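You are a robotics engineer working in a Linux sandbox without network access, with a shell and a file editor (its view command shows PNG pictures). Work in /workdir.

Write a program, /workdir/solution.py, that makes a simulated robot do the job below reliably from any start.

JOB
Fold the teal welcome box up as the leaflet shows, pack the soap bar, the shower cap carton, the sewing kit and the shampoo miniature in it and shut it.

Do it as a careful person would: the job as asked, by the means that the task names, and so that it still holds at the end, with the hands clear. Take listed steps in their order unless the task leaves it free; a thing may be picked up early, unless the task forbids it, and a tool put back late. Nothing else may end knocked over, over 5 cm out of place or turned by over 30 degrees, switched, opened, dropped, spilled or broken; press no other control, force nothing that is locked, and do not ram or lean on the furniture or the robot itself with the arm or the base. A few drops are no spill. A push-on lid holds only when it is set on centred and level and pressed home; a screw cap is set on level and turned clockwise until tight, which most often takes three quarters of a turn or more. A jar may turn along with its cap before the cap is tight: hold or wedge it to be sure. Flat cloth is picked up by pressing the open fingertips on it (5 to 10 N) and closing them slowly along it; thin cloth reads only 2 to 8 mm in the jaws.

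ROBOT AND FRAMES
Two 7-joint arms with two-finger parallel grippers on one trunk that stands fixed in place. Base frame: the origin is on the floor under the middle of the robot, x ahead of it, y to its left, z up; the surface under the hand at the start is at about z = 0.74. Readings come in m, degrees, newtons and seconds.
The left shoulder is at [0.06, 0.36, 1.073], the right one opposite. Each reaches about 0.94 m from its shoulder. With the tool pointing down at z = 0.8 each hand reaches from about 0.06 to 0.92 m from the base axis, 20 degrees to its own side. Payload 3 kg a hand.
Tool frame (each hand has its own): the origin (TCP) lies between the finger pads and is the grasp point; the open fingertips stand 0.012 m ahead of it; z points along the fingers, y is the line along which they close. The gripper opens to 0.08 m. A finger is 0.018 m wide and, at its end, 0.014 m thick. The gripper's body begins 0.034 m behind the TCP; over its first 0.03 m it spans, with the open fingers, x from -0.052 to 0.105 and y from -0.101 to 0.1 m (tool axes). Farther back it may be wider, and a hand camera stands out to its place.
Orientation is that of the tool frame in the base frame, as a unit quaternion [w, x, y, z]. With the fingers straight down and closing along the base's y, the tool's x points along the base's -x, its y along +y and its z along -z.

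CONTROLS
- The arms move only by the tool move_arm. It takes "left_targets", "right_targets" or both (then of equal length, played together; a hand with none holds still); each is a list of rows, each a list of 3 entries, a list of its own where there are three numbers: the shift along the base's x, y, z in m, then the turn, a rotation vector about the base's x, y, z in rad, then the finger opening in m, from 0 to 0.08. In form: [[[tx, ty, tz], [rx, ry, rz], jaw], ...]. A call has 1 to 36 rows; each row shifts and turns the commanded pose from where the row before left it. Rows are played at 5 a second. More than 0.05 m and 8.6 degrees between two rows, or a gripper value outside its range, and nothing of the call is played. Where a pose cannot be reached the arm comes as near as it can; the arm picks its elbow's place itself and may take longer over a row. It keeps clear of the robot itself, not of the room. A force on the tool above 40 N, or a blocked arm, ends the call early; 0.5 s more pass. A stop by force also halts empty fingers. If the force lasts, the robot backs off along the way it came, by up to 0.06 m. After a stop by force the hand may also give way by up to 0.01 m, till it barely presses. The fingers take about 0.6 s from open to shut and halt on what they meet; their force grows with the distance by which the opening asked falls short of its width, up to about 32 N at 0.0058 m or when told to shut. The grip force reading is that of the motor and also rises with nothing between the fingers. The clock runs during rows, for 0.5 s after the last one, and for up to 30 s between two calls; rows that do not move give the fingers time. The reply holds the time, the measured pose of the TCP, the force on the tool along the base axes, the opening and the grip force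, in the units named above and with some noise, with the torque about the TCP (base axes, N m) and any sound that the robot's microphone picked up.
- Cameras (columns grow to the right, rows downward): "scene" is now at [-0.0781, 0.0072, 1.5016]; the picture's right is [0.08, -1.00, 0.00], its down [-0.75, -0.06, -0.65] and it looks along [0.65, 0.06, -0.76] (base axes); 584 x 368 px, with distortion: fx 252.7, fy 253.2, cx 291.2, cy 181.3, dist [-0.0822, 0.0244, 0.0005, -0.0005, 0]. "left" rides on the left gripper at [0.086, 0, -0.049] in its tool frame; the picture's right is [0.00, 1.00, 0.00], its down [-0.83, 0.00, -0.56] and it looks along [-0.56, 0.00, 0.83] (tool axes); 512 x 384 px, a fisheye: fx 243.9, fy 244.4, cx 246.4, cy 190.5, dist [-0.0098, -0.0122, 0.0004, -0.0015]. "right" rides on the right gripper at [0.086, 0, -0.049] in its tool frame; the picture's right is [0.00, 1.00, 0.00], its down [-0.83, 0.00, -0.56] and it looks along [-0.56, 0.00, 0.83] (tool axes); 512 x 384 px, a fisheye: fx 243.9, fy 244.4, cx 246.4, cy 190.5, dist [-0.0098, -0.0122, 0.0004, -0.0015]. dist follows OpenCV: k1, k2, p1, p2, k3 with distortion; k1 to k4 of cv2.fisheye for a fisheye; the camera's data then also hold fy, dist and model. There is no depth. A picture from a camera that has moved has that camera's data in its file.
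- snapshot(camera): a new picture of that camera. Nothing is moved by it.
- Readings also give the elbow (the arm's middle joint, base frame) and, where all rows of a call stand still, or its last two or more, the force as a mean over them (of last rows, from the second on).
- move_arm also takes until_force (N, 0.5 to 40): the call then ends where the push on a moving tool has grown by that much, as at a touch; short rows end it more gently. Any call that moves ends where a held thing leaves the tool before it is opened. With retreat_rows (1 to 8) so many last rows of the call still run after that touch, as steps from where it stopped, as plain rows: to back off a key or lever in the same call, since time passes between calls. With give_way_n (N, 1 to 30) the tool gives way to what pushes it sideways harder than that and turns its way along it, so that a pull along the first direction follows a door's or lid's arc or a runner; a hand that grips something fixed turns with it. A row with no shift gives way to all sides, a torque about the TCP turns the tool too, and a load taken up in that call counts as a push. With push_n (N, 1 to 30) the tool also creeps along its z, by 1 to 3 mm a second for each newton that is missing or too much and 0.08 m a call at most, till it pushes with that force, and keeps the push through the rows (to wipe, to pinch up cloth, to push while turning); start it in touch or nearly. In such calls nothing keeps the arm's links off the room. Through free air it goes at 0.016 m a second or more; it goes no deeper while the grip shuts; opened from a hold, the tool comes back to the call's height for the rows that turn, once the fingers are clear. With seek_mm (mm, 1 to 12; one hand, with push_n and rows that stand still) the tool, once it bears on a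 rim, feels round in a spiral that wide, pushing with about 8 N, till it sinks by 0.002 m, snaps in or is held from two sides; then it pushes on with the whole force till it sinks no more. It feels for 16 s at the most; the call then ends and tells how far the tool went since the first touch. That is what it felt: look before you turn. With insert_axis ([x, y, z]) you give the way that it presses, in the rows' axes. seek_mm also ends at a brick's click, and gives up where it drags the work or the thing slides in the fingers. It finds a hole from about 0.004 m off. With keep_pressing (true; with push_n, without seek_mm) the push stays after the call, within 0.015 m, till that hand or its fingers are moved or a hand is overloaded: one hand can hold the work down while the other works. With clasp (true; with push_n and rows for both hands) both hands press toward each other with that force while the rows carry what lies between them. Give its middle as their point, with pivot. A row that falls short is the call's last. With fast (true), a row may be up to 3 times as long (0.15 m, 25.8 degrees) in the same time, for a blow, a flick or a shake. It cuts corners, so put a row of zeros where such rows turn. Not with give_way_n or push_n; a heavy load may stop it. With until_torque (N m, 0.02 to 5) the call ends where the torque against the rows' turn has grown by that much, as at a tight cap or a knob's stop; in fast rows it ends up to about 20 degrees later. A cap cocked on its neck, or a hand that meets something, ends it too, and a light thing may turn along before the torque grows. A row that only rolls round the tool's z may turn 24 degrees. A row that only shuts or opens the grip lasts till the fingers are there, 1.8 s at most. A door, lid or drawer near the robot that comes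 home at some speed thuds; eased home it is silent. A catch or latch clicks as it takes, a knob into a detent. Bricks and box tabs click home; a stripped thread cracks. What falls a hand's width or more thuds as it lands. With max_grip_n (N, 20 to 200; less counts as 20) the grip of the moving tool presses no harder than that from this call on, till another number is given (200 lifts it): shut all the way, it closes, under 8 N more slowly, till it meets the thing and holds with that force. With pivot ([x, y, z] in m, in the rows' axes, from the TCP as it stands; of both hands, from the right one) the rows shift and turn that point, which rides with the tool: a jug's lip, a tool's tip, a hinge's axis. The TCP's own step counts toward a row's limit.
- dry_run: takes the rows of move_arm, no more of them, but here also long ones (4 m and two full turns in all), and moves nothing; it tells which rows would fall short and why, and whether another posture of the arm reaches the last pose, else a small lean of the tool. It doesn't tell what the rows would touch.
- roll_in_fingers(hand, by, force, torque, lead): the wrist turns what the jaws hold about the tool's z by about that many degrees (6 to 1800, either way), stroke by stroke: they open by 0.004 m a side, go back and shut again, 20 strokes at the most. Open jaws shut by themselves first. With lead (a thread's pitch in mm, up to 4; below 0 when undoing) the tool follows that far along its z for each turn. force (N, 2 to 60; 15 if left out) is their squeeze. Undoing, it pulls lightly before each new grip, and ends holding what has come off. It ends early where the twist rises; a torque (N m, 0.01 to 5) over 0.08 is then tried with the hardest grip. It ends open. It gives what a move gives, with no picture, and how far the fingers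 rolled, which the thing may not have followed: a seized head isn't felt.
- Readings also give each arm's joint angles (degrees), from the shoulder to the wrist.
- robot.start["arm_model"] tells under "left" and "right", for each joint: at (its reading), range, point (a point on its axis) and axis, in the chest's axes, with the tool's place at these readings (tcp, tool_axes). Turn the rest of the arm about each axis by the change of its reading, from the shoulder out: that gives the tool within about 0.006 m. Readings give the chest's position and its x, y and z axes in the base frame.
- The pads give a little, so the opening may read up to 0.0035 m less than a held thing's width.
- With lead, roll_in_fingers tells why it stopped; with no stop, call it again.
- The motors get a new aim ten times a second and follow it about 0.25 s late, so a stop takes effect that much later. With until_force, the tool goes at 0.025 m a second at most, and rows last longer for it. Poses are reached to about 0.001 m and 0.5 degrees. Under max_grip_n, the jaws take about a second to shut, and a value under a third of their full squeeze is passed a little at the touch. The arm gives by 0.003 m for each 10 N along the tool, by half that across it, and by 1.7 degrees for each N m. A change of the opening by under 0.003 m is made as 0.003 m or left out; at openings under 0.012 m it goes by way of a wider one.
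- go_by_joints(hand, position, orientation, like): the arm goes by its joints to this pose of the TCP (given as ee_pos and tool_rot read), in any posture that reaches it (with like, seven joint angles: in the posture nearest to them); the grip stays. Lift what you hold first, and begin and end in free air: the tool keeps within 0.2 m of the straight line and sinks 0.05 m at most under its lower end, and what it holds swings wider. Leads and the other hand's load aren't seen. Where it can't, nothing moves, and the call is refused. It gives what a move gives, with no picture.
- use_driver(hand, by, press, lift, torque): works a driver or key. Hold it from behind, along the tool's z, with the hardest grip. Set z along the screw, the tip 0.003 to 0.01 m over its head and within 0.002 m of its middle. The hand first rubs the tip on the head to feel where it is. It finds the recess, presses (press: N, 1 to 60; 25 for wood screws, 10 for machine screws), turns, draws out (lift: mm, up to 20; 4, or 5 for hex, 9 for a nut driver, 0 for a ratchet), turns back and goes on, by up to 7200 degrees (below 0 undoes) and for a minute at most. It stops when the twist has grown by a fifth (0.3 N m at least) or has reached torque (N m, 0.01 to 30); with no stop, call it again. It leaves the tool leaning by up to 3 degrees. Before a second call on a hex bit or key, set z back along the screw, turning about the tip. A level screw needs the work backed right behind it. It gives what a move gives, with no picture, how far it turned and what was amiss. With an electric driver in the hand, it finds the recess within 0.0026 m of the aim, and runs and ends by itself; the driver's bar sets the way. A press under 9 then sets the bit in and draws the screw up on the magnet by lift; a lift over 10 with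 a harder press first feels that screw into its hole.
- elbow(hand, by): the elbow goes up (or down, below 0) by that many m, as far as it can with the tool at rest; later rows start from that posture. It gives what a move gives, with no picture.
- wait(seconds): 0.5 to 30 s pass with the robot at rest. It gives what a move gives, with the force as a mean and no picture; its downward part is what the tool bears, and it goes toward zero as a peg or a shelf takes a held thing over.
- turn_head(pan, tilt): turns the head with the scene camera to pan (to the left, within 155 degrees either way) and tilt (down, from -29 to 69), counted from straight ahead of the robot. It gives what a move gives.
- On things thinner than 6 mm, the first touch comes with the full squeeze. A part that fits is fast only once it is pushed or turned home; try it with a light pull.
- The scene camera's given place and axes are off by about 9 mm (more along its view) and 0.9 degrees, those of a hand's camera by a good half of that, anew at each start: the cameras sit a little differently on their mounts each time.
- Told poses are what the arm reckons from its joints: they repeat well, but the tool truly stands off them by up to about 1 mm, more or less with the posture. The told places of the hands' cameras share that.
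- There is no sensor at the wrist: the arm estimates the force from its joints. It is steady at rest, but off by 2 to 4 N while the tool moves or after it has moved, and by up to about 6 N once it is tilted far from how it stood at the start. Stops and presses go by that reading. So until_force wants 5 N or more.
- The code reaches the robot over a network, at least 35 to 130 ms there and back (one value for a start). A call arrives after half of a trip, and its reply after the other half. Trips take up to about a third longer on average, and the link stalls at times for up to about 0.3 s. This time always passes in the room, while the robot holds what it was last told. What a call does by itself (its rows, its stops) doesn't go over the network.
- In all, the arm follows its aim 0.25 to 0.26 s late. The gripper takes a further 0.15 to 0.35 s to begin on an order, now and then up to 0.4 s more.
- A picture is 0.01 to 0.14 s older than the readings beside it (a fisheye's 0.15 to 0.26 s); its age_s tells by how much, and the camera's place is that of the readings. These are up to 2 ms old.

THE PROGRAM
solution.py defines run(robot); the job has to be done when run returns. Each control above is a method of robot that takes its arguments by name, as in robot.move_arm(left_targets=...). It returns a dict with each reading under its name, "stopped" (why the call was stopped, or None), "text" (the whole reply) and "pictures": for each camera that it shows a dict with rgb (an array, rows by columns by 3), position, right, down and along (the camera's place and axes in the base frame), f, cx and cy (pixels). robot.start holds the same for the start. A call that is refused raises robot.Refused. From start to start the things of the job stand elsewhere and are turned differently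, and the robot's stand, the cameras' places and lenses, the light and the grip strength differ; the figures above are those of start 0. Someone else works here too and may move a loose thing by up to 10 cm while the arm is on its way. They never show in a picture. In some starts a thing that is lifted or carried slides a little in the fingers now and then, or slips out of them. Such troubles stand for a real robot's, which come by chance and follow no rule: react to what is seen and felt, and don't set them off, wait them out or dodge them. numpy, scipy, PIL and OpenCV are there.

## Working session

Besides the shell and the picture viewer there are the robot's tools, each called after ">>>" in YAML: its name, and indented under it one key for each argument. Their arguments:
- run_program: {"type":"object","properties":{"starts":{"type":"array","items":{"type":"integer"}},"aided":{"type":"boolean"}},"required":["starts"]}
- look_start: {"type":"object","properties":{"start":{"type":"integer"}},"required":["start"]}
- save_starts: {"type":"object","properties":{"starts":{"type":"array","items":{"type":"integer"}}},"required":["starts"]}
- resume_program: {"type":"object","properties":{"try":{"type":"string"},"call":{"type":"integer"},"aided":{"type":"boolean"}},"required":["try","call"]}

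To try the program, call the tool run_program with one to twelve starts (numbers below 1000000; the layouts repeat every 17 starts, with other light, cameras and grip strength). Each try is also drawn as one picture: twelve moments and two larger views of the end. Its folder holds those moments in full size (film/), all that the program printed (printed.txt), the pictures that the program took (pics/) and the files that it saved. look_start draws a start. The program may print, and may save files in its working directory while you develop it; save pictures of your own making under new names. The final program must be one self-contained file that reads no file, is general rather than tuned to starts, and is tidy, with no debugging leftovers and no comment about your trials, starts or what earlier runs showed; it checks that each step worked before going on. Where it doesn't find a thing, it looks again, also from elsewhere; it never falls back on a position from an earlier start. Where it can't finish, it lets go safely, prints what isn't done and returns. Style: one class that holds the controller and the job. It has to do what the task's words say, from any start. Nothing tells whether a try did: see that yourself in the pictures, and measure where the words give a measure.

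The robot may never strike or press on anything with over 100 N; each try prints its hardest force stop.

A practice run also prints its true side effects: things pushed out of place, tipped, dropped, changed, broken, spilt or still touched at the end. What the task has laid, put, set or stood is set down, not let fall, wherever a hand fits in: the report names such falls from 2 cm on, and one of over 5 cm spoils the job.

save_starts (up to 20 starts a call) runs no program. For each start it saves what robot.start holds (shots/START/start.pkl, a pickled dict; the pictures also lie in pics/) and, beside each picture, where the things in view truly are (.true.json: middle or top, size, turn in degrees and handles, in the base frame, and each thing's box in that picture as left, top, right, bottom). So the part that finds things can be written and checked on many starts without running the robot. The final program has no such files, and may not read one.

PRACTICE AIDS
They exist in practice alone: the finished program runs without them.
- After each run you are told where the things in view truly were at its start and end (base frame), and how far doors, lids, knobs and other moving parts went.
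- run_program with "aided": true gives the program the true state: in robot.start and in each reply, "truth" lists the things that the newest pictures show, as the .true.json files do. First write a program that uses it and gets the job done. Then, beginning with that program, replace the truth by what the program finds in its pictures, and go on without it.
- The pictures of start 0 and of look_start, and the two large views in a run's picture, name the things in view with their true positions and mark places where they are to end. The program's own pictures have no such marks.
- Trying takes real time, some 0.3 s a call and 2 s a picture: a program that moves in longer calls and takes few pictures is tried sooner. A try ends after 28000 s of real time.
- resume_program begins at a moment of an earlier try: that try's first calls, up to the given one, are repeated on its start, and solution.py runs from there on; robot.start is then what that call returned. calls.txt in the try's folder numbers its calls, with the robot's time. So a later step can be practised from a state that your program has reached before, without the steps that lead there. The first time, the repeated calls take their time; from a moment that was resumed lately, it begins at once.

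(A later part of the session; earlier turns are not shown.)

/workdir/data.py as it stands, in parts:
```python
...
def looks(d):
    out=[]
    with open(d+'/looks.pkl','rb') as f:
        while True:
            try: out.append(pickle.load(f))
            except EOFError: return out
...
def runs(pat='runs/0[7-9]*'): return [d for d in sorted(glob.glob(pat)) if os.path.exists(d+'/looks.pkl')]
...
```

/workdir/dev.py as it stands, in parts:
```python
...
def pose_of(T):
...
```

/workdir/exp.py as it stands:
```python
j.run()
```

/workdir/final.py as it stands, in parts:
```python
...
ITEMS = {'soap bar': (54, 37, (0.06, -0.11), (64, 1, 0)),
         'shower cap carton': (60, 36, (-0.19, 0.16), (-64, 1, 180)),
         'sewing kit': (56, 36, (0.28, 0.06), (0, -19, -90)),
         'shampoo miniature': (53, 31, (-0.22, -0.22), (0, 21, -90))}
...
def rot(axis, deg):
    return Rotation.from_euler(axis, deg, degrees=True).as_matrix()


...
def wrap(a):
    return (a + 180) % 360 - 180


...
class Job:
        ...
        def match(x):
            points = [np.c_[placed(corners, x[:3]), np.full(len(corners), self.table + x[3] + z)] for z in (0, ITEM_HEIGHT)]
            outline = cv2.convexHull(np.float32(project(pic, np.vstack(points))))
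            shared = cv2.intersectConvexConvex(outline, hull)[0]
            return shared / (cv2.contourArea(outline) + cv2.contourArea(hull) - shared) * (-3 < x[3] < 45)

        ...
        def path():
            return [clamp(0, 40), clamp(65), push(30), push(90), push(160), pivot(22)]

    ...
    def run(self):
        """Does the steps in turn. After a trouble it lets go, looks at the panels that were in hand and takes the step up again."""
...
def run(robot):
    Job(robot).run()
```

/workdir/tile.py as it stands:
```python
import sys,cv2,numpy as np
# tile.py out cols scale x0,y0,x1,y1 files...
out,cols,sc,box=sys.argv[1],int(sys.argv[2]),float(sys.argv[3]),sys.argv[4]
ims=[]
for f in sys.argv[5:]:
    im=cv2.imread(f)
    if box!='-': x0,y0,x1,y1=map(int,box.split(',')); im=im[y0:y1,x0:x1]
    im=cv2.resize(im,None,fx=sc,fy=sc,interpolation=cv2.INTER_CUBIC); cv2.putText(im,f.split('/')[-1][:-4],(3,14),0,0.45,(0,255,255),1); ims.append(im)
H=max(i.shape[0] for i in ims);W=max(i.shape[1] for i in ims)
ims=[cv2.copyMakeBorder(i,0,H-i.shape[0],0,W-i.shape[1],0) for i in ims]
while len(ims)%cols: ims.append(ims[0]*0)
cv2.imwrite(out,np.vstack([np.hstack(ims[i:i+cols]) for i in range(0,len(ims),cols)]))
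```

View /tmp/t172.png

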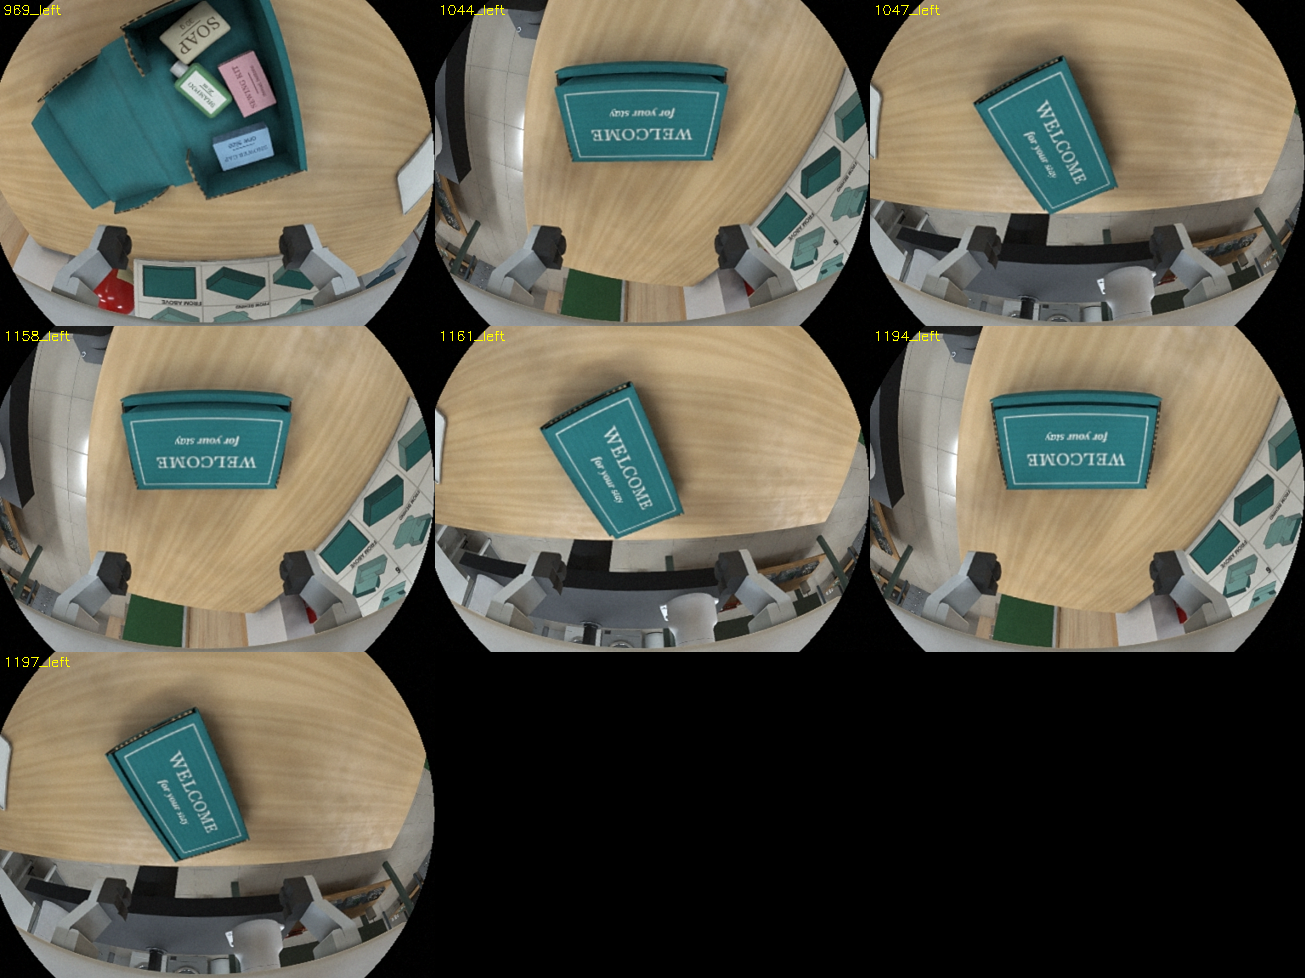

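```bash
cd /workdir && cat dev.py | head -120; for d in runs/092_start*; do echo -n "$d: "; python3 - "$d" <<'E'
import sys,re
L=[l.split() for l in open(sys.argv[1]+'/calls.txt') if re.match(r'\d+ ',l)]
k=max(i for i,l in enumerate(L) if l[3]=='wait')
T=L[k:]
print(len(L), 'after last wait:',len(T),'snapshots',sum(l[3]=='snapshot' for l in T), 'end',L[-1][1])
E
done
```

```text
"""Logging subclass: vision drives, the truth (when there) is only compared; with FIX it overrides gross errors."""
import sys, numpy as np, traceback, pickle, time, builtins, os, cv2
from lib import rz
np.set_printoptions(precision=1, suppress=True, linewidth=160)
FIX=False
AB={'left side':'LS','right side':'RS','left front ear':'lfe','right front ear':'rfe','left back ear':'lbe','right back ear':'rbe','front wall':'FW','wall top':'WT','inner wall':'IW','back wall':'BW','lid':'LID','left lid wing':'lw','right lid wing':'rw','lid flap':'FLAP'}
PIV={'right side':(96.5,0),'left side':(-96.5,0),'back wall':(0,59.1),'front wall':(0,-59.2),'':(0,0)}
def named(truth): return {t['name'].replace('teal welcome box','').strip():t for t in truth}
def wrap(a): return (a+180)%360-180
def pose_of(T):
    A=[];P=[]
    for n,q in PIV.items():
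        if n in T: A.append(q); P.append(np.array(T[n].get('pivot',T[n]['centre'])[:2])*1000)
    if len(A)<2 and '' not in T: return None
    A=np.array(A);P=np.array(P); yaw=T['']['yaw'] if '' in T else 0
    if len(A)>2 or '' not in T:
        a=A-A.mean(0); p=P-P.mean(0); yaw=np.degrees(np.arctan2((a[:,0]*p[:,1]-a[:,1]*p[:,0]).sum(),(a*p).sum()))
    return np.r_[(P-A@rz(yaw)[:2,:2].T).mean(0),yaw]
def slim(pic): return {k:(cv2.imencode('.png',v)[1] if k=='rgb' else v) for k,v in pic.items() if k not in('colour','valid','teal','dye')}
def make(Job):
    class Dev(Job):
        def note(s):
            for l in s.last['text'].split('\n'):
                if l and not l.startswith(('time_s','left_','right_','chest','head','left joints','right joints','stops so')) and 'changed by as much' not in l: print('   !',s.n(),l[:100])
        def let_go(s):
            t=sys.exc_info()[1]; print('   ',repr(t)[:60],[(f.name,f.lineno) for f in traceback.extract_tb(t.__traceback__)[1:]]); Job.let_go(s)
        def play(s,*a,**k): r=Job.play(s,*a,**k); s.note(); return r
        def posture(s,*a): s.lastq=Job.posture(s,*a); return s.lastq
        def hover(s,h,*poses):
            Job.hover(s,h,*poses); q,room=s.lastq; got=np.array(s.last[h+'_joint angles'])
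            if room<7 or abs(got-q).max()>25: print('   posture',s.n(),[f.name for f in traceback.extract_stack()[-5:-1] if f.name not in('travel','<module>','w')],h,q.round(),'room %.0f'%room,got.round())
        def adjust(s,*a): r=Job.adjust(s,*a); s.nfound=r[2]; s.mis=[]; return r
        def misfit(s,*a): r=Job.misfit(s,*a); s.mis.append(r); return r
        def n(s): return '#%d'%(s.robot._c[0])
        def picture(s,cam):
            pic=Job.picture(s,cam); pic['T']=named(s.robot.reply.get('truth',[])); return pic
        def keep(s,kind,pics,**k):
            with open('looks.pkl','ab') as f: pickle.dump(dict(kind=kind,n=s.n(),pics=[slim(p) for p in pics],mount=dict(s.mount),white=dict(s.white),**k),f)
            s.kept+=1
        def chart(s,pic,pose): s.keep('chart',[pic],pose=pose,box=s.box); Job.chart(s,pic,pose)
        def fit(s,h,pics,pose,names=()):
            if pose is None: return False
            T={}
            for p in pics: T.update(p['T'])
            if T and len(pics)>1 and (pose_of(T) is None or any(n not in T for n in names)): T={**named(s.robot.snapshot(camera='scene')['truth']),**T}
            s.keep('fit',pics,h=h,pose=pose.copy(),angle=dict(s.angle),names=names,T=T)
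            ok=Job.fit(s,h,pics,pose,names); b=pose_of(T); e=np.zeros(3) if b is None else s.box-b; e[2]=wrap(e[2])
            err={n:s.angle[n]-T[n]['now'] for n in AB if n in T}
            bad=abs(e).max()>3 or any(abs(err.get(n,0))>5 for n in names)
            print(s.n(),'L%d'%(s.kept-1),h[0],len(pics),'ok' if ok else 'NO','%d %d/%d'%(s.nfound,*(100*np.mean(s.mis,0))),'%.0f,%.0f,%.0f'%tuple(s.box),e if b is not None else '',
                  ' '.join('%s=%.0f/%s'%(AB[n],s.angle[n],'%.0f'%T[n]['now'] if n in T else '?') for n in AB if n in names or abs(err.get(n,0))>7),' '.join(getattr(s,'trace',[])),'<<<' if bad and ok else ''); s.trace=[]
            s.shown.update({AB[n]:T[n]['now'] for n in names if n in T})
            if FIX and ok and bad and b is not None: s.box=b; s.angle.update({n:T[n]['now'] for n in AB if n in T})
            return ok
        def spot(s,h,pic,name,near):
            if getattr(s,'lastpic',None) is pic: return Job.spot(s,h,pic,name,near)
            s.lastpic=pic; s.keep('item',[pic],h=h,name=name,near=near,box=s.box.copy()); x=Job.spot(s,h,pic,name,near); t=pic['T'].get(name); out=''
            if x is not None: out='%s local %s'%(x.round(),s.local(np.r_[x[:2],0])[:2].round())
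            if t is not None:
                c=np.array(t['centre'])*1000
                out+=' truth %s'%c if x is None else ' err %s %.0f z%.0f tilt %s'%(rz(-t['yaw'])[:2,:2]@(x[:2]-c[:2]),wrap(2*(x[2]-t['yaw']))/2,x[3]-(c[2]-8.5-s.table),t.get('tilt'))
            print(s.n(),'L%d'%(s.kept-1),name[:7],'NONE' if x is None else '',out); return x
        def log(s,tag,h=None):
            if tag.startswith('=='): return print(tag,s.n())
            B=rz(s.box[2]); out=''
            for k in ([h] if h else ('left','right')):
                out+=' %s %s F%s w%.1f g%.0f'%(k[0].upper(),s.local(s.pos(k)+s.ori(k)@[0,0,11.7]),np.int32(np.round(B.T@s.force(k))),s.width(k),s.squeeze(k))
            ch={}
            if 'truth' in s.robot.start and tag.startswith('T') or 'truth' in s.robot.start and tag in ('up','pinch 120','pinch 142','low','shut','over','tucked','lid','pressed'):
                T=named(s.robot.snapshot(camera='scene').get('truth',[])); ch={a:T[n]['now'] for n,a in AB.items() if n in T and abs(T[n]['now']-s.shown.get(a,0))>1.4}; s.shown.update(ch)
            if not tag.startswith('lift'): print(s.n(),tag+out,'|',' '.join('%s=%.0f'%c for c in ch.items()))
    def logged(name,callers,hand):
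        f=getattr(Job,name)
        def w(s,*a,**k):
            c=sys._getframe(1).f_code.co_name
            if not callers: s.log('== '+name)
            r=f(s,*a,**k)
            if c in callers: s.log(('T' if callers[c] else '')+'%s.%s:%d'%(c[:5],name[:3],sys._getframe(1).f_lineno),hand or a[0])
            return r
        setattr(Dev,name,w)
    for n in 'survey raise_sides fold_ears roll_front raise_lid_rim pack shut put_back'.split(): logged(n,{},None)
    logged('pinch',dict(straddle=1,lock_front=1,catch_front=1),'left')
    logged('grip',dict(lock_front=1,carry=0,swing_lid=0,set_down=0,slide=0),None)
    logged('follow',dict(swing_lid=1,raise_front=1,catch_front=1),None)
    logged('hold',dict(swing_lid=1,shut=1,press_lid=1),None)
    logged('shift',dict(press_lid=1),None)
    f0=Job.follow
    def fol(s,*a,**k):
        f0(s,*a,**k); s.tr.append((s.local(s.pos('left')+s.ori('left')@[0,0,11.7]),rz(s.box[2]).T@s.force('left')))
    def held(s,track):
        s.tr=[]; keep=Dev.follow; Dev.follow=fol
        try: Job.follow_held(s,track)
        finally:
            Dev.follow=keep; print('   held Fy',' '.join('%.0f'%f[1] for p,f in s.tr),'| Fz',' '.join('%.0f'%f[2] for p,f in s.tr),'| y',' '.join('%.1f'%(p[1]-s.tr[0][0][1]) for p,f in s.tr)); s.log('Theld')
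    Dev.follow_held=held
    return Dev
class Count:
    def __init__(s,r): s._r=r; s._c=[0]; s.start=r.start; s.Refused=r.Refused
    def __getattr__(s,k):
        f=getattr(s._r,k)
        def g(**kw):
            s._c[0]+=1
            try: s.reply=f(**kw)
            except s.Refused as e: print('   refused #%d'%s._c[0],k,str(e)[:110]); raise
            return s.reply
        return g
def main(Job,robot):
    f=open('log.txt','w'); p=builtins.print
    def pr(*a,**k): p(*a,**k,file=f); f.flush()
    builtins.print=pr
    j=make(Job)(Count(robot)); j.shown={}; j.kept=0; t0=time.time()
    try: exec(open('/workdir/exp.py').read(),dict(j=j,np=np,**{k:v for k,v in Job.__init__.__globals__.items() if k not in('np',)}))
    except Exception as e: print(repr(e),[(f.name,f.lineno) for f in traceback.extract_tb(e.__traceback__)[1:]])
    print('end',j.n(),j.last['time_s'],'real %.0f'%(time.time()-t0)); builtins.print=p
def restore(j):
    """Takes up the state of the run whose calls.txt has this start's time; returns its name and call."""
    import glob,data
    t='%.1f s'%j.last['time_s']; hits=[]
    for d in sorted(glob.glob('/workdir/runs/0[89]*')+glob.glob('/workdir/runs/1*')):
        if not os.path.exists(d+'/looks.pkl') or not os.path.exists(d+'/calls.txt'): continue
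runs/092_start170: 830 after last wait: 74 snapshots 4 end 1458.0
runs/092_start171: 926 after last wait: 75 snapshots 4 end 1660.7
runs/092_start172: 1131 after last wait: 200 snapshots 22 end 2034.4
runs/092_start173: 876 after last wait: 74 snapshots 4 end 1522.1
runs/092_start174: 897 after last wait: 74 snapshots 4 end 1663.8
runs/092_start175: 852 after last wait: 74 snapshots 4 end 1557.9
runs/092_start176: 882 after last wait: 75 snapshots 4 end 1623.8
runs/092_start177: 874 after last wait: 74 snapshots 4 end 1541.6
runs/092_start178: 836 after last wait: 74 snapshots 4 end 1467.6
runs/092_start179: 890 after last wait: 75 snapshots 4 end 1578.8
runs/092_start180: 809 after last wait: 74 snapshots 4 end 1493.8
runs/092_start181: 862 after last wait: 74 snapshots 4 end 1542.4
```

```bash
cd /workdir && ls runs/091_start152 runs/090_start142; cat summ.sh; tail -40 runs/091_start152/printed.txt | cut -c1-250
```

```text
runs/090_start142:
calls.txt
film
film.png
log.txt
looks.pkl
pics
printed.txt
solution.py

runs/091_start152:
calls.txt
film
film.png
log.txt
looks.pkl
pics
printed.txt
solution.py
#!/bin/bash
# summ.sh 084 : troubles, stops and postures in a batch
for d in runs/$1_start*; do echo "== ${d##*_} $(tail -1 $d/log.txt)"; grep -E "^The |Trouble|Not done|Error|posture|refused| NO |NONE|<<<|   ! " $d/log.txt | grep -vE "held thing left|heard: click|folded, packed|slipped off the pad" | sed -E 's/the force on the tool passed its limit at //; s/\(the readings.*//; s/  +/ /g' | cut -c1-150; done
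```

```bash
cd /workdir && for f in runs/08[4-9]*/log.txt runs/09*/log.txt; do grep -H "press\.shi" $f | sed 's/runs\///; s/\/log.txt//' | cut -c1-150; done; tail -22 runs/091_start152/log.txt | cut -c1-200
```

```text
086_start100:#951 Tpress.shi:1085 L [  0.2 -50.5  45.1] F[ 0 -2  6] w70.0 g0 | LID=93 lw=96 rw=95 FLAP=86
086_start101:#969 Tpress.shi:1085 L [  0.3 -50.4  44.5] F[ 0 -3  7] w70.1 g0 | LID=93 FLAP=87
086_start107:#1041 Tpress.shi:1085 L [ -0.1 -49.8  44.9] F[ 0 -4  8] w69.9 g0 | LID=93 lw=94 FLAP=87
086_start109:#939 Tpress.shi:1085 L [  0.1 -49.7  45.3] F[ 1 -4  6] w69.9 g0 | LID=93 FLAP=86
086_start110:#980 Tpress.shi:1085 L [ -0.  -50.2  44.7] F[1 0 5] w69.8 g0 | WT=80 LID=93 lw=88 rw=96 FLAP=86
086_start111:#1028 Tpress.shi:1085 L [ -0.1 -50.8  45.1] F[-1 -2  6] w70.1 g0 | LID=93 rw=96 FLAP=86
086_start112:#957 Tpress.shi:1085 L [ -0.4 -50.3  45.2] F[ 1 -2  7] w70.1 g0 | LID=93 FLAP=86
086_start113:#916 Tpress.shi:1085 L [  0.3 -50.5  45.6] F[ 3 -3  7] w70.0 g0 | LID=93 FLAP=87
086_start115:#967 Tpress.shi:1085 L [ -0.1 -50.2  45.2] F[ 0 -4  6] w70.0 g0 | LID=93 FLAP=86
086_start116:#897 Tpress.shi:1085 L [ -0.1 -50.3  44.7] F[ 0 -1  7] w69.9 g0 | WT=80 LID=93 FLAP=86
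086_start97:#886 Tpress.shi:1085 L [ -0.1 -50.4  44.6] F[ 0 -3  5] w70.0 g0 | LID=93 FLAP=86
086_start99:#1009 Tpress.shi:1085 L [ -0.3 -50.1  45.4] F[ 0 -2  5] w69.9 g1 | LS=90 LID=93 FLAP=86
088_start120:#1000 Tpress.shi:1087 L [ -0.2 -49.9  45.4] F[ 0 -4  6] w69.9 g0 | LID=92 FLAP=87
088_start124:#869 Tpress.shi:1087 L [  0.3 -50.2  45.3] F[ 0 -2  7] w70.0 g0 | LID=93 rw=97 FLAP=86
088_start126:#1120 Tpress.shi:1087 L [ -0.1 -50.5  52.2] F[2 2 3] w70.0 g0 | WT=83 LID=89 FLAP=88
088_start126:#1135 Tpress.shi:1087 L [  0.  -49.5  44.9] F[ 0 -3  7] w70.0 g0 | LID=93 FLAP=85
088_start129:#877 Tpress.shi:1087 L [ -0.4 -50.7  45. ] F[ 2 -3  4] w69.7 g0 | LID=93 lw=96 FLAP=86
088_start130:#812 Tpress.shi:1087 L [  0.2 -49.6  45.3] F[ 4 -2  6] w69.6 g0 | LID=93 rw=97 FLAP=87
088_start131:#861 Tpress.shi:1087 L [ -0.3 -50.4  45.1] F[ 0 -2  5] w69.9 g0 | LID=93 FLAP=86
088_start132:#826 Tpress.shi:1087 L [ -0.4 -50.5  45.2] F[ 4 -3  9] w70.0 g0 | LID=93 FLAP=87
088_start133:#960 Tpress.shi:1087 L [ -0.1 -50.   44.6] F[ 2 -3  4] w69.8 g0 | LID=93 FLAP=86
088_start134:#1000 Tpress.shi:1087 L [ -0.6 -50.5  44.9] F[ 0 -2  8] w70.0 g0 | LS=90 LID=93 FLAP=86
088_start135:#900 Tpress.shi:1087 L [ -0.1 -50.3  45. ] F[ 2 -1 10] w70.0 g0 | LID=93 FLAP=86
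088_start136:#857 Tpress.shi:1087 L [  0.3 -50.6  45.1] F[ 1 -3  7] w70.1 g0 | LID=93 FLAP=86
088_start141:#878 Tpress.shi:1087 L [ -0.1 -50.3  45.4] F[ 3 -3 10] w69.6 g0 | LID=93 rw=96 FLAP=85
091_start152:#912 Tpress.shi:1093 L [  0.1 -50.2  44.8] F[ 0 -4  7] w70.0 g0 | LID=93 FLAP=86
091_start153:#862 Tpress.shi:1093 L [ -0.4 -50.3  45.1] F[ 1 -4  7] w70.0 g0 | LID=93 rw=94 FLAP=87
091_start154:#861 Tpress.shi:1093 L [ -0.1 -50.1  45. ] F[2 1 6] w69.7 g0 | LID=93 lw=96 FLAP=86
091_start155:#1007 Tpress.shi:1093 L [ -0.6 -49.8  45.5] F[-1 -2  8] w69.9 g0 | WT=81 LID=93 rw=97 FLAP=86
091_start156:#1015 Tpress.shi:1093 L [  0.1 -50.5  44.9] F[ 1 -2  7] w70.1 g0 | LID=93 FLAP=86
091_start157:#1008 Tpress.shi:1093 L [  0.1 -50.3  44.7] F[ 0 -1  6] w69.9 g0 | LID=93 FLAP=86
091_start158:#871 Tpress.shi:1093 L [ -0.1 -50.6  45. ] F[1 0 7] w69.5 g0 | LID=93 rw=96 FLAP=86
091_start166:#1290 Tpress.shi:1093 L [ -0.2 -50.5  45.2] F[1 0 4] w70.1 g0 | LID=93 FLAP=86
   held Fy -2 -3 -3 -3 -3 -3 -2 | Fz 22 22 21 21 21 21 21 | y 0.0 0.3 0.2 0.1 0.1 0.2 0.4
#843 Theld L [-44.4 -56.5  43.3] F[ 1 -2 21] w50.1 g1 R [ -0.3 121.7 143.8] F[-4  1  1] w2.9 g18 | lbe=87 LID=12 FLAP=58
#846 Tswing.fol:1067 R [  0.1 190.6  82. ] F[1 3 4] w2.9 g18 | lbe=86 LID=2 FLAP=69
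#847 swing.gri:1068 R [ -0.  190.5  82.2] F[0 0 1] w52.4 g0 | 
#850 Tswing.fol:1070 R [  0.5 244.1 106.6] F[ 0 -1 -1] w52.4 g0 | LID=1 FLAP=54
#859 Tswing.hol:1074 L [ -0.4 -50.1  50. ] F[ 1 -1 20] w49.8 g0 | 
#861 Tswing.fol:1075 R [ -0.3 244.1  25.8] F[ 0 -3  1] w52.4 g0 | 
   held Fy -1 -1 -2 -1 -2 -1 -1 -1 -1 -2 -1 -2 -1 -1 -2 -2 | Fz 20 20 20 20 19 19 20 19 19 20 19 20 19 20 20 20 | y 0.0 0.0 0.0 0.1 0.0 0.1 0.1 0.0 0.1 0.1 0.1 0.0 0.0 0.0 0.0 0.0
#878 Theld L [ -0.4 -50.1  49.9] F[ 1 -2 20] w49.8 g0 R [-0.5 44.9 51.7] F[0 0 5] w52.6 g1 | lbe=90 rbe=90 BW=91 LID=57
#882 Tswing.fol:1078 L [  0.5 -96.5  92.9] F[ 2  1 -2] w50.0 g0 | 
#884 Tswing.fol:1079 R [-0.5 41.9 44.7] F[-1  1  4] w52.6 g1 | LID=66
#886 Tswing.fol:1080 L [  0.1 -65.1  72.7] F[ 2  1 -2] w50.0 g0 | 
#888 Tswing.fol:1081 L [  0.1 -46.8  61. ] F[ 2 -6  1] w50.0 g0 | BW=84 LID=74 FLAP=95
#891 Tswing.fol:1083 L [ -0.1 -55.6  56.2] F[ 1  2 -2] w50.0 g0 | BW=86 LID=82 FLAP=91
#893 Tswing.fol:1084 L [  -0.1 -116.8  108.3] F[ 1  1 -2] w50.0 g0 | 
#895 Tswing.fol:1085 R [-0.6 38.3 38.4] F[-1  0  4] w52.5 g0 | LID=88
#906 L55 l 2 ok 445 4/0 506,-166,201 [-1.7 -0.2  0.6] WT=90/82 BW=87/86 LID=100/88 FLAP=60/90  <<<
#912 Tpress.shi:1093 L [  0.1 -50.2  44.8] F[ 0 -4  7] w70.0 g0 | LID=93 FLAP=86
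#921 Tpress.hol:1096 L [ -0.2 -50.4  44.1] F[ 0 -1 25] w70.0 g0 | WT=89 IW=92 FLAP=85
#930 L56 l 2 ok 467 7/0 507,-167,201 [-0.6 -0.5  0.6] BW=87/87 LID=94/93  
The box is folded, packed and shut.
end #932 1584.6 real 1960
```

```bash
cd /workdir && P=runs/092_start172/pics; python3 tile.py /tmp/t172b.png 2 1.3 - $P/972_left.png $P/975_left.png $P/1044_left.png $P/1175_left.png; cat vtest.py | head -30; cat /tmp/evalitems.py | head -40; grep -n "L[0-9]* \(soap\|shower\|sewing\|shampoo\)\|lw=\|rw=" runs/088_start126/log.txt | tail -40 | cut -c1-170
```

```text
"""Replays saved looks (new format). usage: vtest.py run idx... [-d] (-d draws /tmp/a.png)"""
import sys,time,pickle,numpy as np,cv2,data,dev
from solution import *
np.set_printoptions(precision=1,suppress=True,linewidth=200)
class R: start=pickle.load(open('/workdir/shots/7/start.pkl','rb'))
class V(Job):
    def debug(s,pic,*a): s.dbg[id(pic['rgb'])]=(pic,*a)
def draw(j,z=2):
    out=[]
    for pic,owner,spots,px,ac,miss,st in j.dbg.values():
        im=cv2.resize(pic['rgb'][:,:,::-1],None,fx=z,fy=z,interpolation=cv2.INTER_CUBIC)
        for p,m,s in zip(px,miss,st): cv2.circle(im,tuple(np.int32((p*z+(z-1)/2)*8)),10,(0,0,255) if s<.3 else (255,255,255) if abs(m)<.7 else (255,0,255) if m>0 else (0,255,255),-1,cv2.LINE_AA,3)
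        out.append(im)
    return out
def pics_of(j,l):
    j.white=dict(l['white']); return [j.develop(l.get('h','scene'),dict(p,rgb=cv2.imdecode(p['rgb'],1))) for p in l['pics']]
def charted(L):
    j=V(R); j.dbg={}; l=[l for l in L if l['kind']=='chart'][-1]; j.box=l['box']; j.chart(pics_of(j,l)[0],l['pose']); return j
def refit(j,l,mount=True):
    if mount: j.mount=dict(l['mount'])
    j.angle=dict(l['angle']); j.box=l['pose'].copy(); j.dbg={}; ok=j.fit(l['h'],pics_of(j,l),l['pose'],l['names']); b=dev.pose_of(l['T'])
    e=np.zeros(3) if b is None else j.box-b; e[2]=wrap(e[2]); return ok,e,{n:j.angle[n]-l['T'][n]['now'] for n in dev.AB if n in l['T']}
if __name__=='__main__':
    L=data.looks('runs/'+sys.argv[1]); j=V(R); ims=[]
    for i in [int(a) for a in sys.argv[2:] if a!='-d']:
        l=L[i]; ok,e,err=refit(j,l); print(i,l['h'],l['names'],ok,j.found,e,' '.join('%s=%.1f/%.1f'%(dev.AB[n],j.angle[n],l['T'][n]['now']) for n in err if n in l['names'] or abs(err[n])>1),j.mount[l['h']]); ims+=draw(j)
    if '-d' in sys.argv:
        while len(ims)%2: ims.append(ims[0]*0)
        cv2.imwrite('/tmp/a.png',np.vstack([np.hstack(ims[k:k+2]) for k in range(0,len(ims),2)]))
import sys; sys.path.insert(0,'/workdir')
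from vtest import *
import collections
acc=collections.defaultdict(list); t0=time.time(); n=0
for d in data.runs(sys.argv[1]):
    L=data.looks(d); I=[l for l in L if l['kind']=='item']
    if not I: continue
    j=charted(L)
    for l in I[:40]:
        if len(sys.argv)>2 and not l['name'].startswith(sys.argv[2]): continue
        j.mount=dict(l['mount']); pic=pics_of(j,l)[0]; t=pic['T'].get(l['name']); x=j.spot(l['h'],pic,l['name'],l['near']); n+=1
        if t is None:
            if x is not None: print('no truth',d,l['n'],l['name'],x)
            continue
        c=np.array(t['centre'])*1000
        if x is None:
            if np.linalg.norm(c[:2]-l['near'])<150: print('NONE',d,l['n'],l['name'],c,l['near'])
            continue
        e=np.r_[rot('z',-t['yaw'])[:2,:2]@(x[:2]-c[:2]),wrap(2*(x[2]-t['yaw']))/2,x[3]-(c[2]-8.5-j.table)]
        acc[l['name']].append(e)
        if abs(e[:2]+[6*('sham' in l['name']),0]).max()>4+2*('sham' in l['name']) or abs(e[2])>7 or abs(e[3])>5: print('off',d,l['n'],l['name'],e,t.get('tilt'))
for k,v in acc.items(): print(k,len(v),np.median(v,0),np.std(v,0))
print(n,'looks',(time.time()-t0)/n)
70:#562 L22 r 2 ok 538 10/0 540,-208,200 [ 1.3 -0.4 -0.2] WT=90/80 rw=13/13  
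71:#589 L23 r 2 ok 600 14/0 544,-207,200 [ 2.9 -0.3 -0.5] WT=90/80 rw=97/97  
83:#711 L29 soap ba  [577. 156. 126.   4.] local [-145. -331.] err [-0.5 -1. ] 0 z0 tilt 0
84:#716 L30 soap ba  [552. 136. 126.   4.] local [-115. -321.] err [ 3.2 -1.9] 0 z0 tilt 0
86:#720 L31 soap ba  [552. 139. 125.   4.] local [-116. -324.] err [ 0.4 -0.3] 0 z0 tilt 0
87:#725 L32 soap ba  [553. 140. 125.   4.] local [-118. -324.] err [0.5 1.4] 0 z0 tilt 0
92:#738 L33 soap ba  [550. 138. 126.   4.] local [-114. -323.] err [ 0.5 -0.3] 0 z0 tilt 0
93:#743 L34 soap ba  [552. 139. 126.   4.] local [-116. -324.] err [0.7 1.7] 2 z0 tilt 0
96:#759 L35 soap ba  [ 518. -248.   -4.    4.] local [46. 30.] err [-7.8 -8. ] 76 z-18 tilt 90
98:#764 L37 soap ba  [ 538. -245.   11.    4.] local [17. -7.] err [ -8.4 -28.1] -89 z-18 tilt 90
100:#768 L38 soap ba NONE  truth [ 509. -242.  770.]
102:#771 L40 soap ba  [ 507. -255.   35.    4.] local [ 48. -11.] err [-12.4   3.8] -65 z-18 tilt 90
104:#776 L42 soap ba  [ 451. -350.   80.   29.] local [140.  48.] err [-96.6  76.3] -20 z8 tilt 90
106:#780 L43 soap ba NONE  truth [ 509. -242.  770.]
108:#783 L45 soap ba  [ 516. -252.    8.    4.] local [ 39. -10.] err [-11.   -4.7] 88 z-18 tilt 90
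110:#786 L47 shower   [629.  75. 118.   4.] local [-209. -254.] err [1.2 0.6] 0 z0 tilt 0
111:#791 L48 shower   [628.  73. 117.   4.] local [-208. -252.] err [ 2.8 -1. ] 0 z0 tilt 0
114:#807 L49 shower   [ 595. -225.  118.    4.] local [-45.  -0.] err [1.2 0.4] 2 z1 tilt 0
116:#817 L51 shower   [ 612. -216.  117.    4.] local [-63.  -1.] err [1.6 0.5] 1 z0 tilt 0
118:#820 L53 sewing   [506. 111. 120.   4.] local [-113. -341.] err [-0.  -0.8] 0 z0 tilt 0
119:#825 L54 sewing   [507. 109. 120.   4.] local [-113. -339.] err [ 1.8 -1.6] 0 z0 tilt 0
122:#841 L55 sewing   [ 556. -247.   27.   17.] local [1. 1.] err [ 1.2 -1.4] 1 z-2 tilt 0
124:#846 L57 sewing   [ 551. -246.   27.   18.] local [5. 0.] err [-2.7  0.9] 1 z-1 tilt 0
127:#862 L58 sewing   [ 569. -240.   26.    4.] local [-14.   2.] err [ 3.2 -2.4] 5 z-11 tilt 28
129:#867 L60 sewing   [ 565. -238.   20.   23.] local [-12.  -1.] err [0.4 0.6] -0 z9 tilt 28
132:#883 L61 sewing   [ 565. -242.   28.    4.] local [-10.   3.] err [ 4.2 -3. ] 6 z-13 tilt 32
134:#897 L63 sewing   [ 556. -221.   26.    4.] local [-11. -21.] err [ 3.1 -2.4] 4 z-10 tilt 24
136:#900 L65 shampoo  [553.  36. 132.   4.] local [-121. -252.] err [-4.   0.7] 4 z0 tilt 0
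137:#907 L66 shampoo  [549.  41. 127.   4.] local [-120. -258.] err [-10.6   0.4] -1 z0 tilt 0
140:#923 L67 shampoo  [ 581. -279.   32.    4.] local [-8. 43.] err [-3.8 -1. ] 4 z-9 tilt 24
142:#935 L69 shampoo  [ 581. -252.    0.    4.] local [-20.  20.] err [-0.7 -0.8] 1 z-7 tilt 19
144:#942 L71 shampoo  [ 573. -251.   -0.   12.] local [-13.  13.] err [-9.1  0.3] 0 z2 tilt 19
145:#949 L72 shampoo  [ 566. -250.   -0.    4.] local [-7. 10.] err [-14.8   0.6] 0 z-7 tilt 19
147:#955 L73 shampoo  [ 579. -251.    1.    4.] local [-18.  17.] err [-1.8 -0.4] 2 z-7 tilt 19
149:#962 L75 shampoo  [ 572. -250.   -1.   12.] local [-13.  14.] err [-8.7  0.5] 0 z2 tilt 19
150:#969 L76 shampoo  [ 571. -250.   -0.   12.] local [-12.  13.] err [-9.7  0.5] 0 z2 tilt 19
152:#977 L77 shampoo  [ 578. -252.    1.    4.] local [-17.  17.] err [-3.1 -0.9] 2 z-7 tilt 19
154:#984 L79 shampoo  [ 566. -250.   -0.    4.] local [-9. 11.] err [-15.4   0.6] 0 z-7 tilt 19
155:#991 L80 shampoo  [ 571. -250.   -0.   12.] local [-13.  13.] err [-9.2  0.8] 0 z2 tilt 19
157:#999 L81 shampoo  [ 579. -252.    2.    4.] local [-20.  18.] err [-1.3 -0.6] 2 z-7 tilt 19
```

View /tmp/t172b.png

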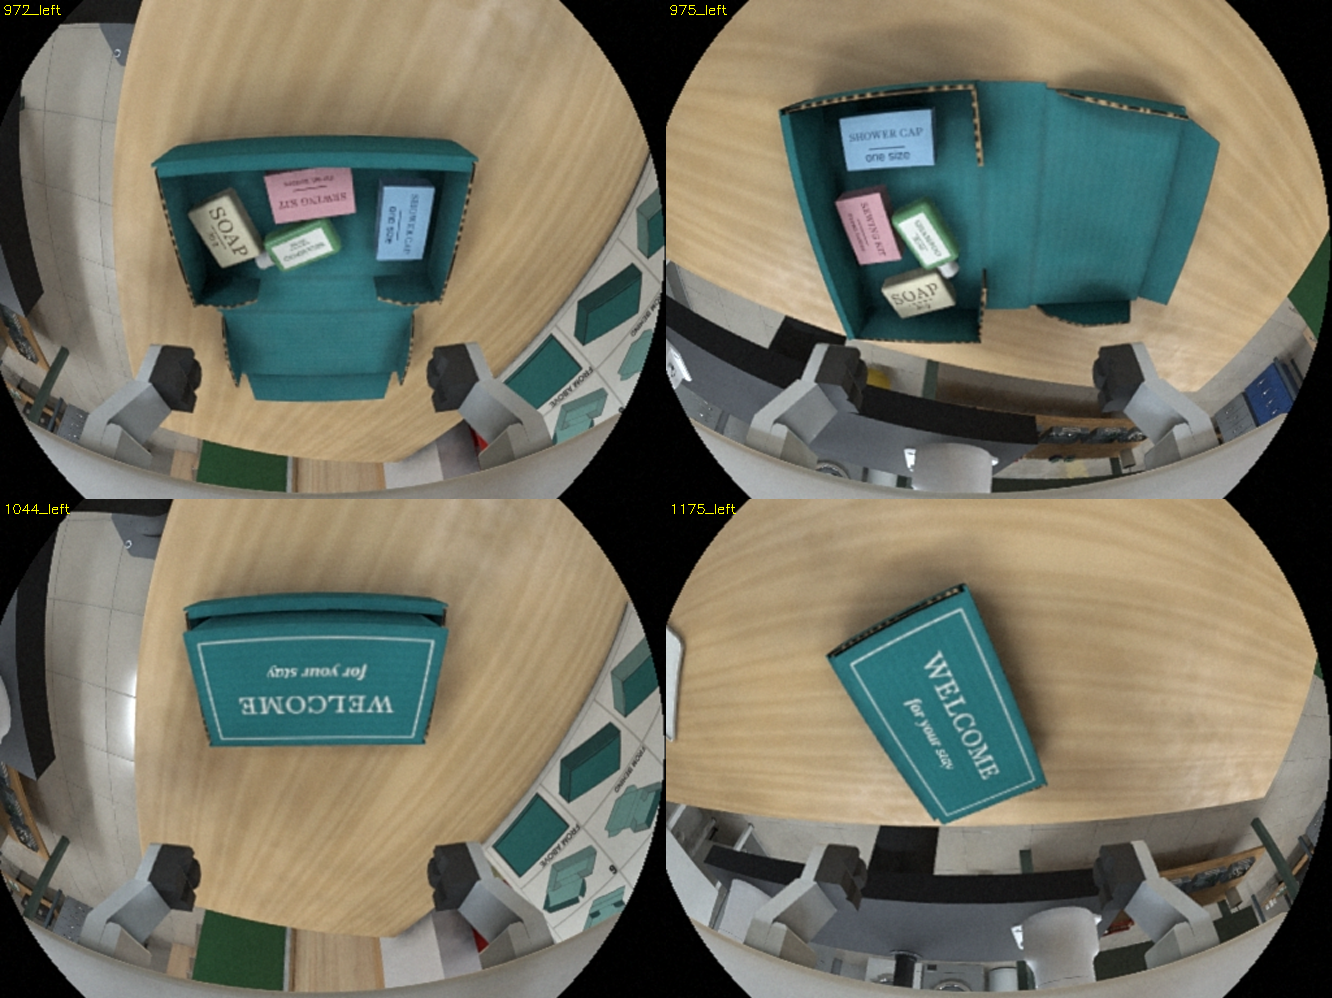

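```bash
cd /workdir && P=runs/092_start172/pics; python3 tile.py /tmp/t172c.png 3 0.85 - $P/847_left.png $P/858_left.png $P/893_left.png $P/919_left.png $P/929_left.png $P/937_left.png $P/955_left.png $P/969_left.png
```

```text
(no output)
```

View /tmp/t172c.png

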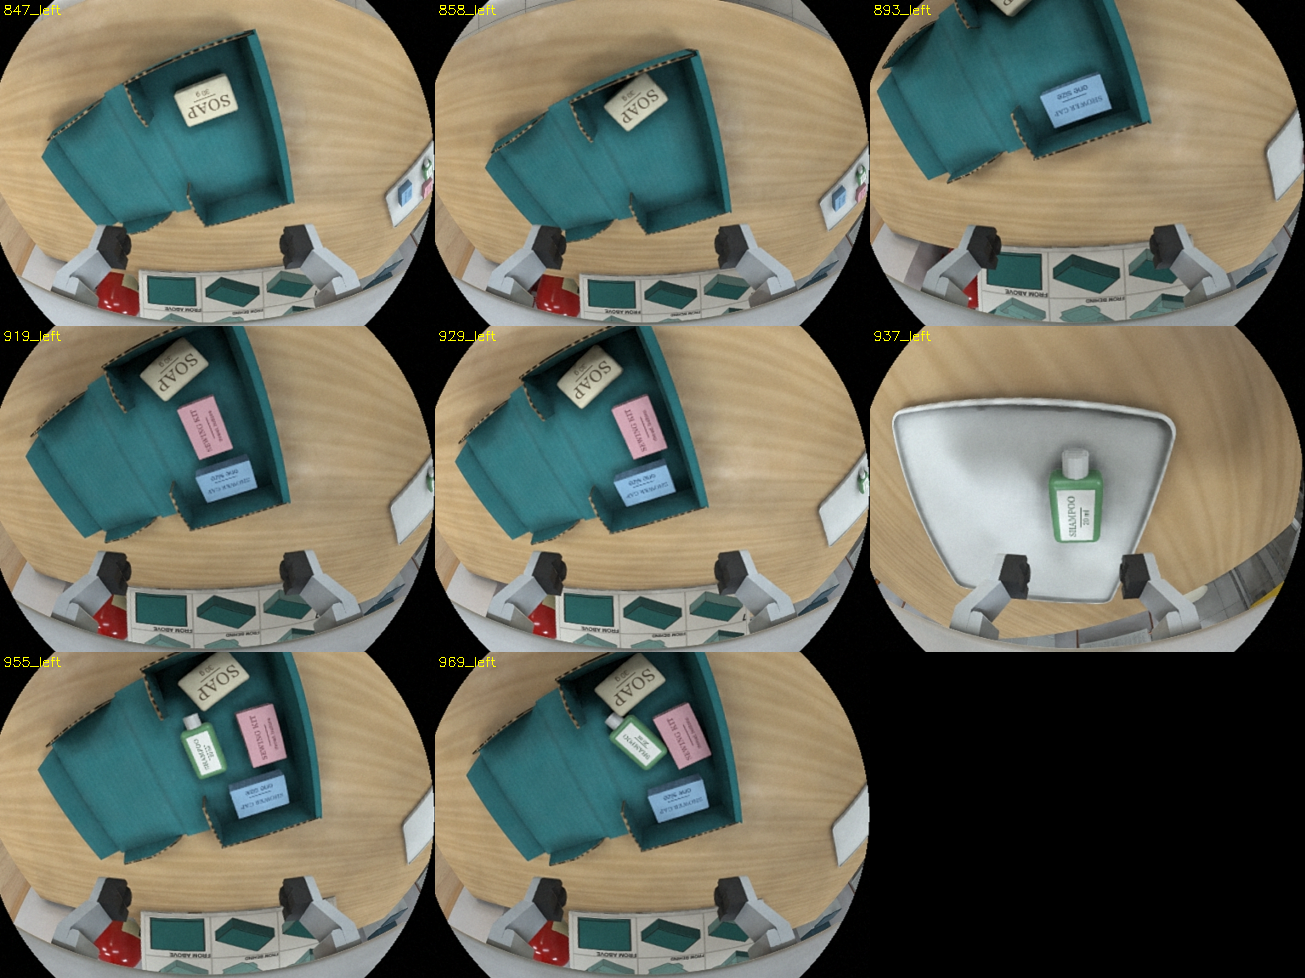

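```bash
cd /workdir && cat > /tmp/finalpos.py <<'E'
import sys; sys.path.insert(0,'/workdir')
from vtest import *
for pre in sys.argv[1:]:
  for d in data.runs(pre):
    L=data.looks(d); I=[k for k,l in enumerate(L) if l['kind']=='item']
    if not I: continue
    F=[l for l in L[I[-1]+1:] if l['kind']=='fit' and len(l['pics'])>1]
    if not F: continue
    T=F[0]['T']; b=dev.pose_of(T)
    if b is None: print(d,'no pose'); continue
    out=''
    for n in ITEMS:
        if n not in T: out+='      -          |'; continue
        c=rot('z',-b[2])[:2,:2]@(np.array(T[n]['centre'][:2])*1000-b[:2]); yaw=wrap(2*(T[n]['yaw']-b[2]-ITEMS[n][3][2]-90))/2
        out+=' %5.0f %4.0f %4.0f |'%(*c,yaw)
    print(d[-12:].rjust(13),out,' '.join('%s=%.0f'%(dev.AB[n],T[n]['now']) for n in ('left lid wing','right lid wing','back wall') if n in T))
E
python3 /tmp/finalpos.py 086 088 091
```

```text
(no output)
```

```bash
cd /workdir && python3 - <<'E'
import glob,os,subprocess
fs=[]
for d in sorted(glob.glob('runs/092_start*')):
    L=sorted((int(os.path.basename(f).split('_')[0]),f) for f in glob.glob(d+'/pics/*_left.png'))
    k=max(range(len(L)-1),key=lambda i:(L[i+1][0]-L[i][0]) if i>len(L)-26 and 55<L[i+1][0]-L[i][0]<90 else 0)
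    import shutil; t='/tmp/s%s.png'%d[-3:]; shutil.copy(L[k][1],t); fs.append(t)
subprocess.run(['python3','tile.py','/tmp/all092.png','4','0.75','-']+fs)
E
```

```text
(no output)
```

View /tmp/all092.png

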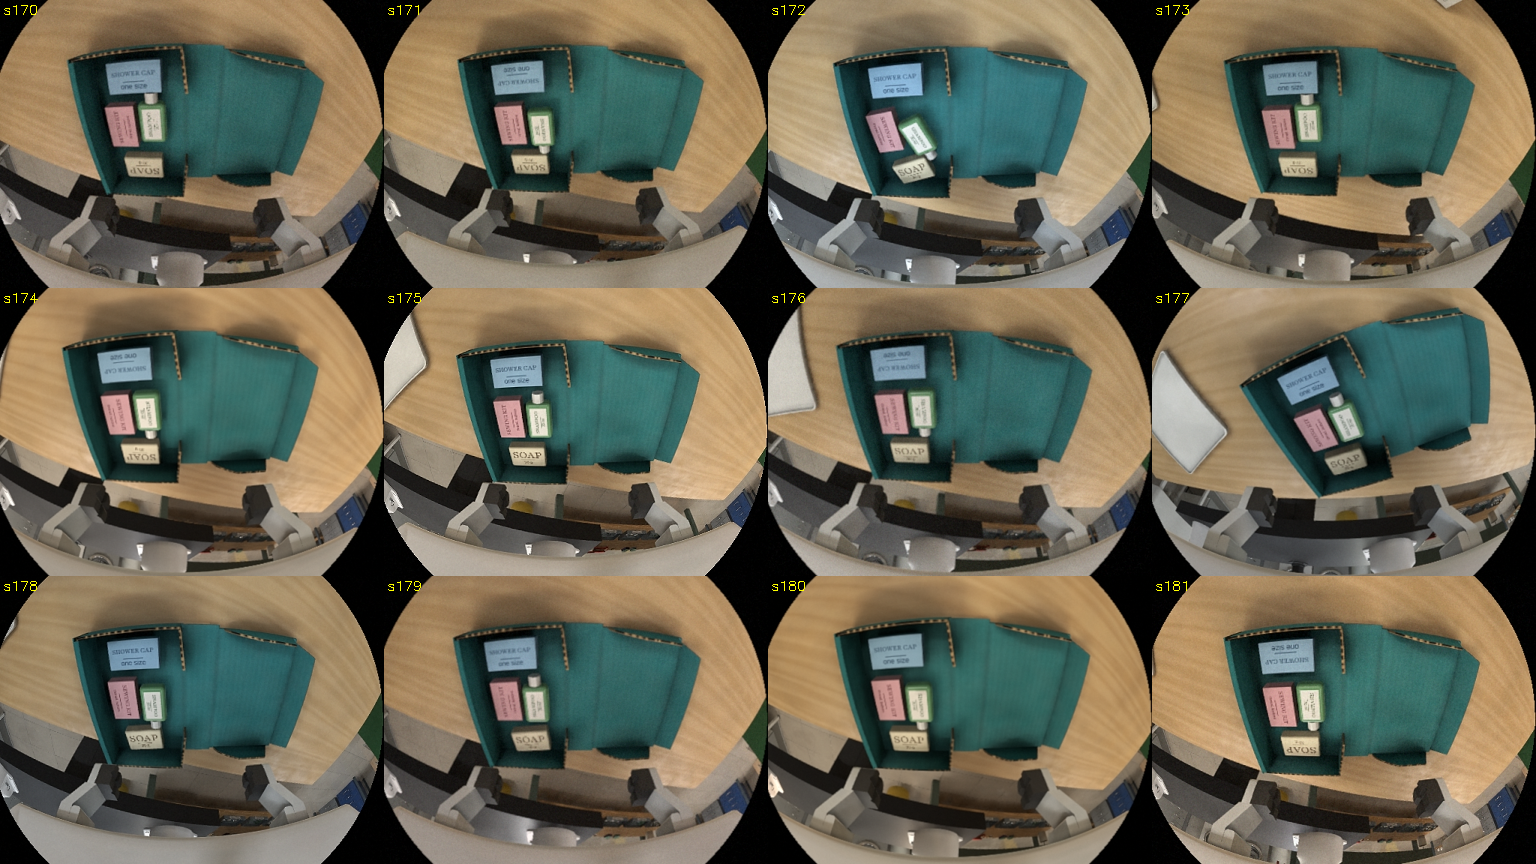

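```bash
cd /workdir && cat data.py; python3 /tmp/finalpos.py '086*' '088*' '091*'
```

```text
import pickle,glob,os,numpy as np
def looks(d):
    out=[]
    with open(d+'/looks.pkl','rb') as f:
        while True:
            try: out.append(pickle.load(f))
            except EOFError: return out
def first(d):
    with open(d+'/looks.pkl','rb') as f: return pickle.load(f)
def runs(pat='runs/0[7-9]*'): return [d for d in sorted(glob.glob(pat)) if os.path.exists(d+'/looks.pkl')]
def number(d): return int(d.split('start')[-1])
```

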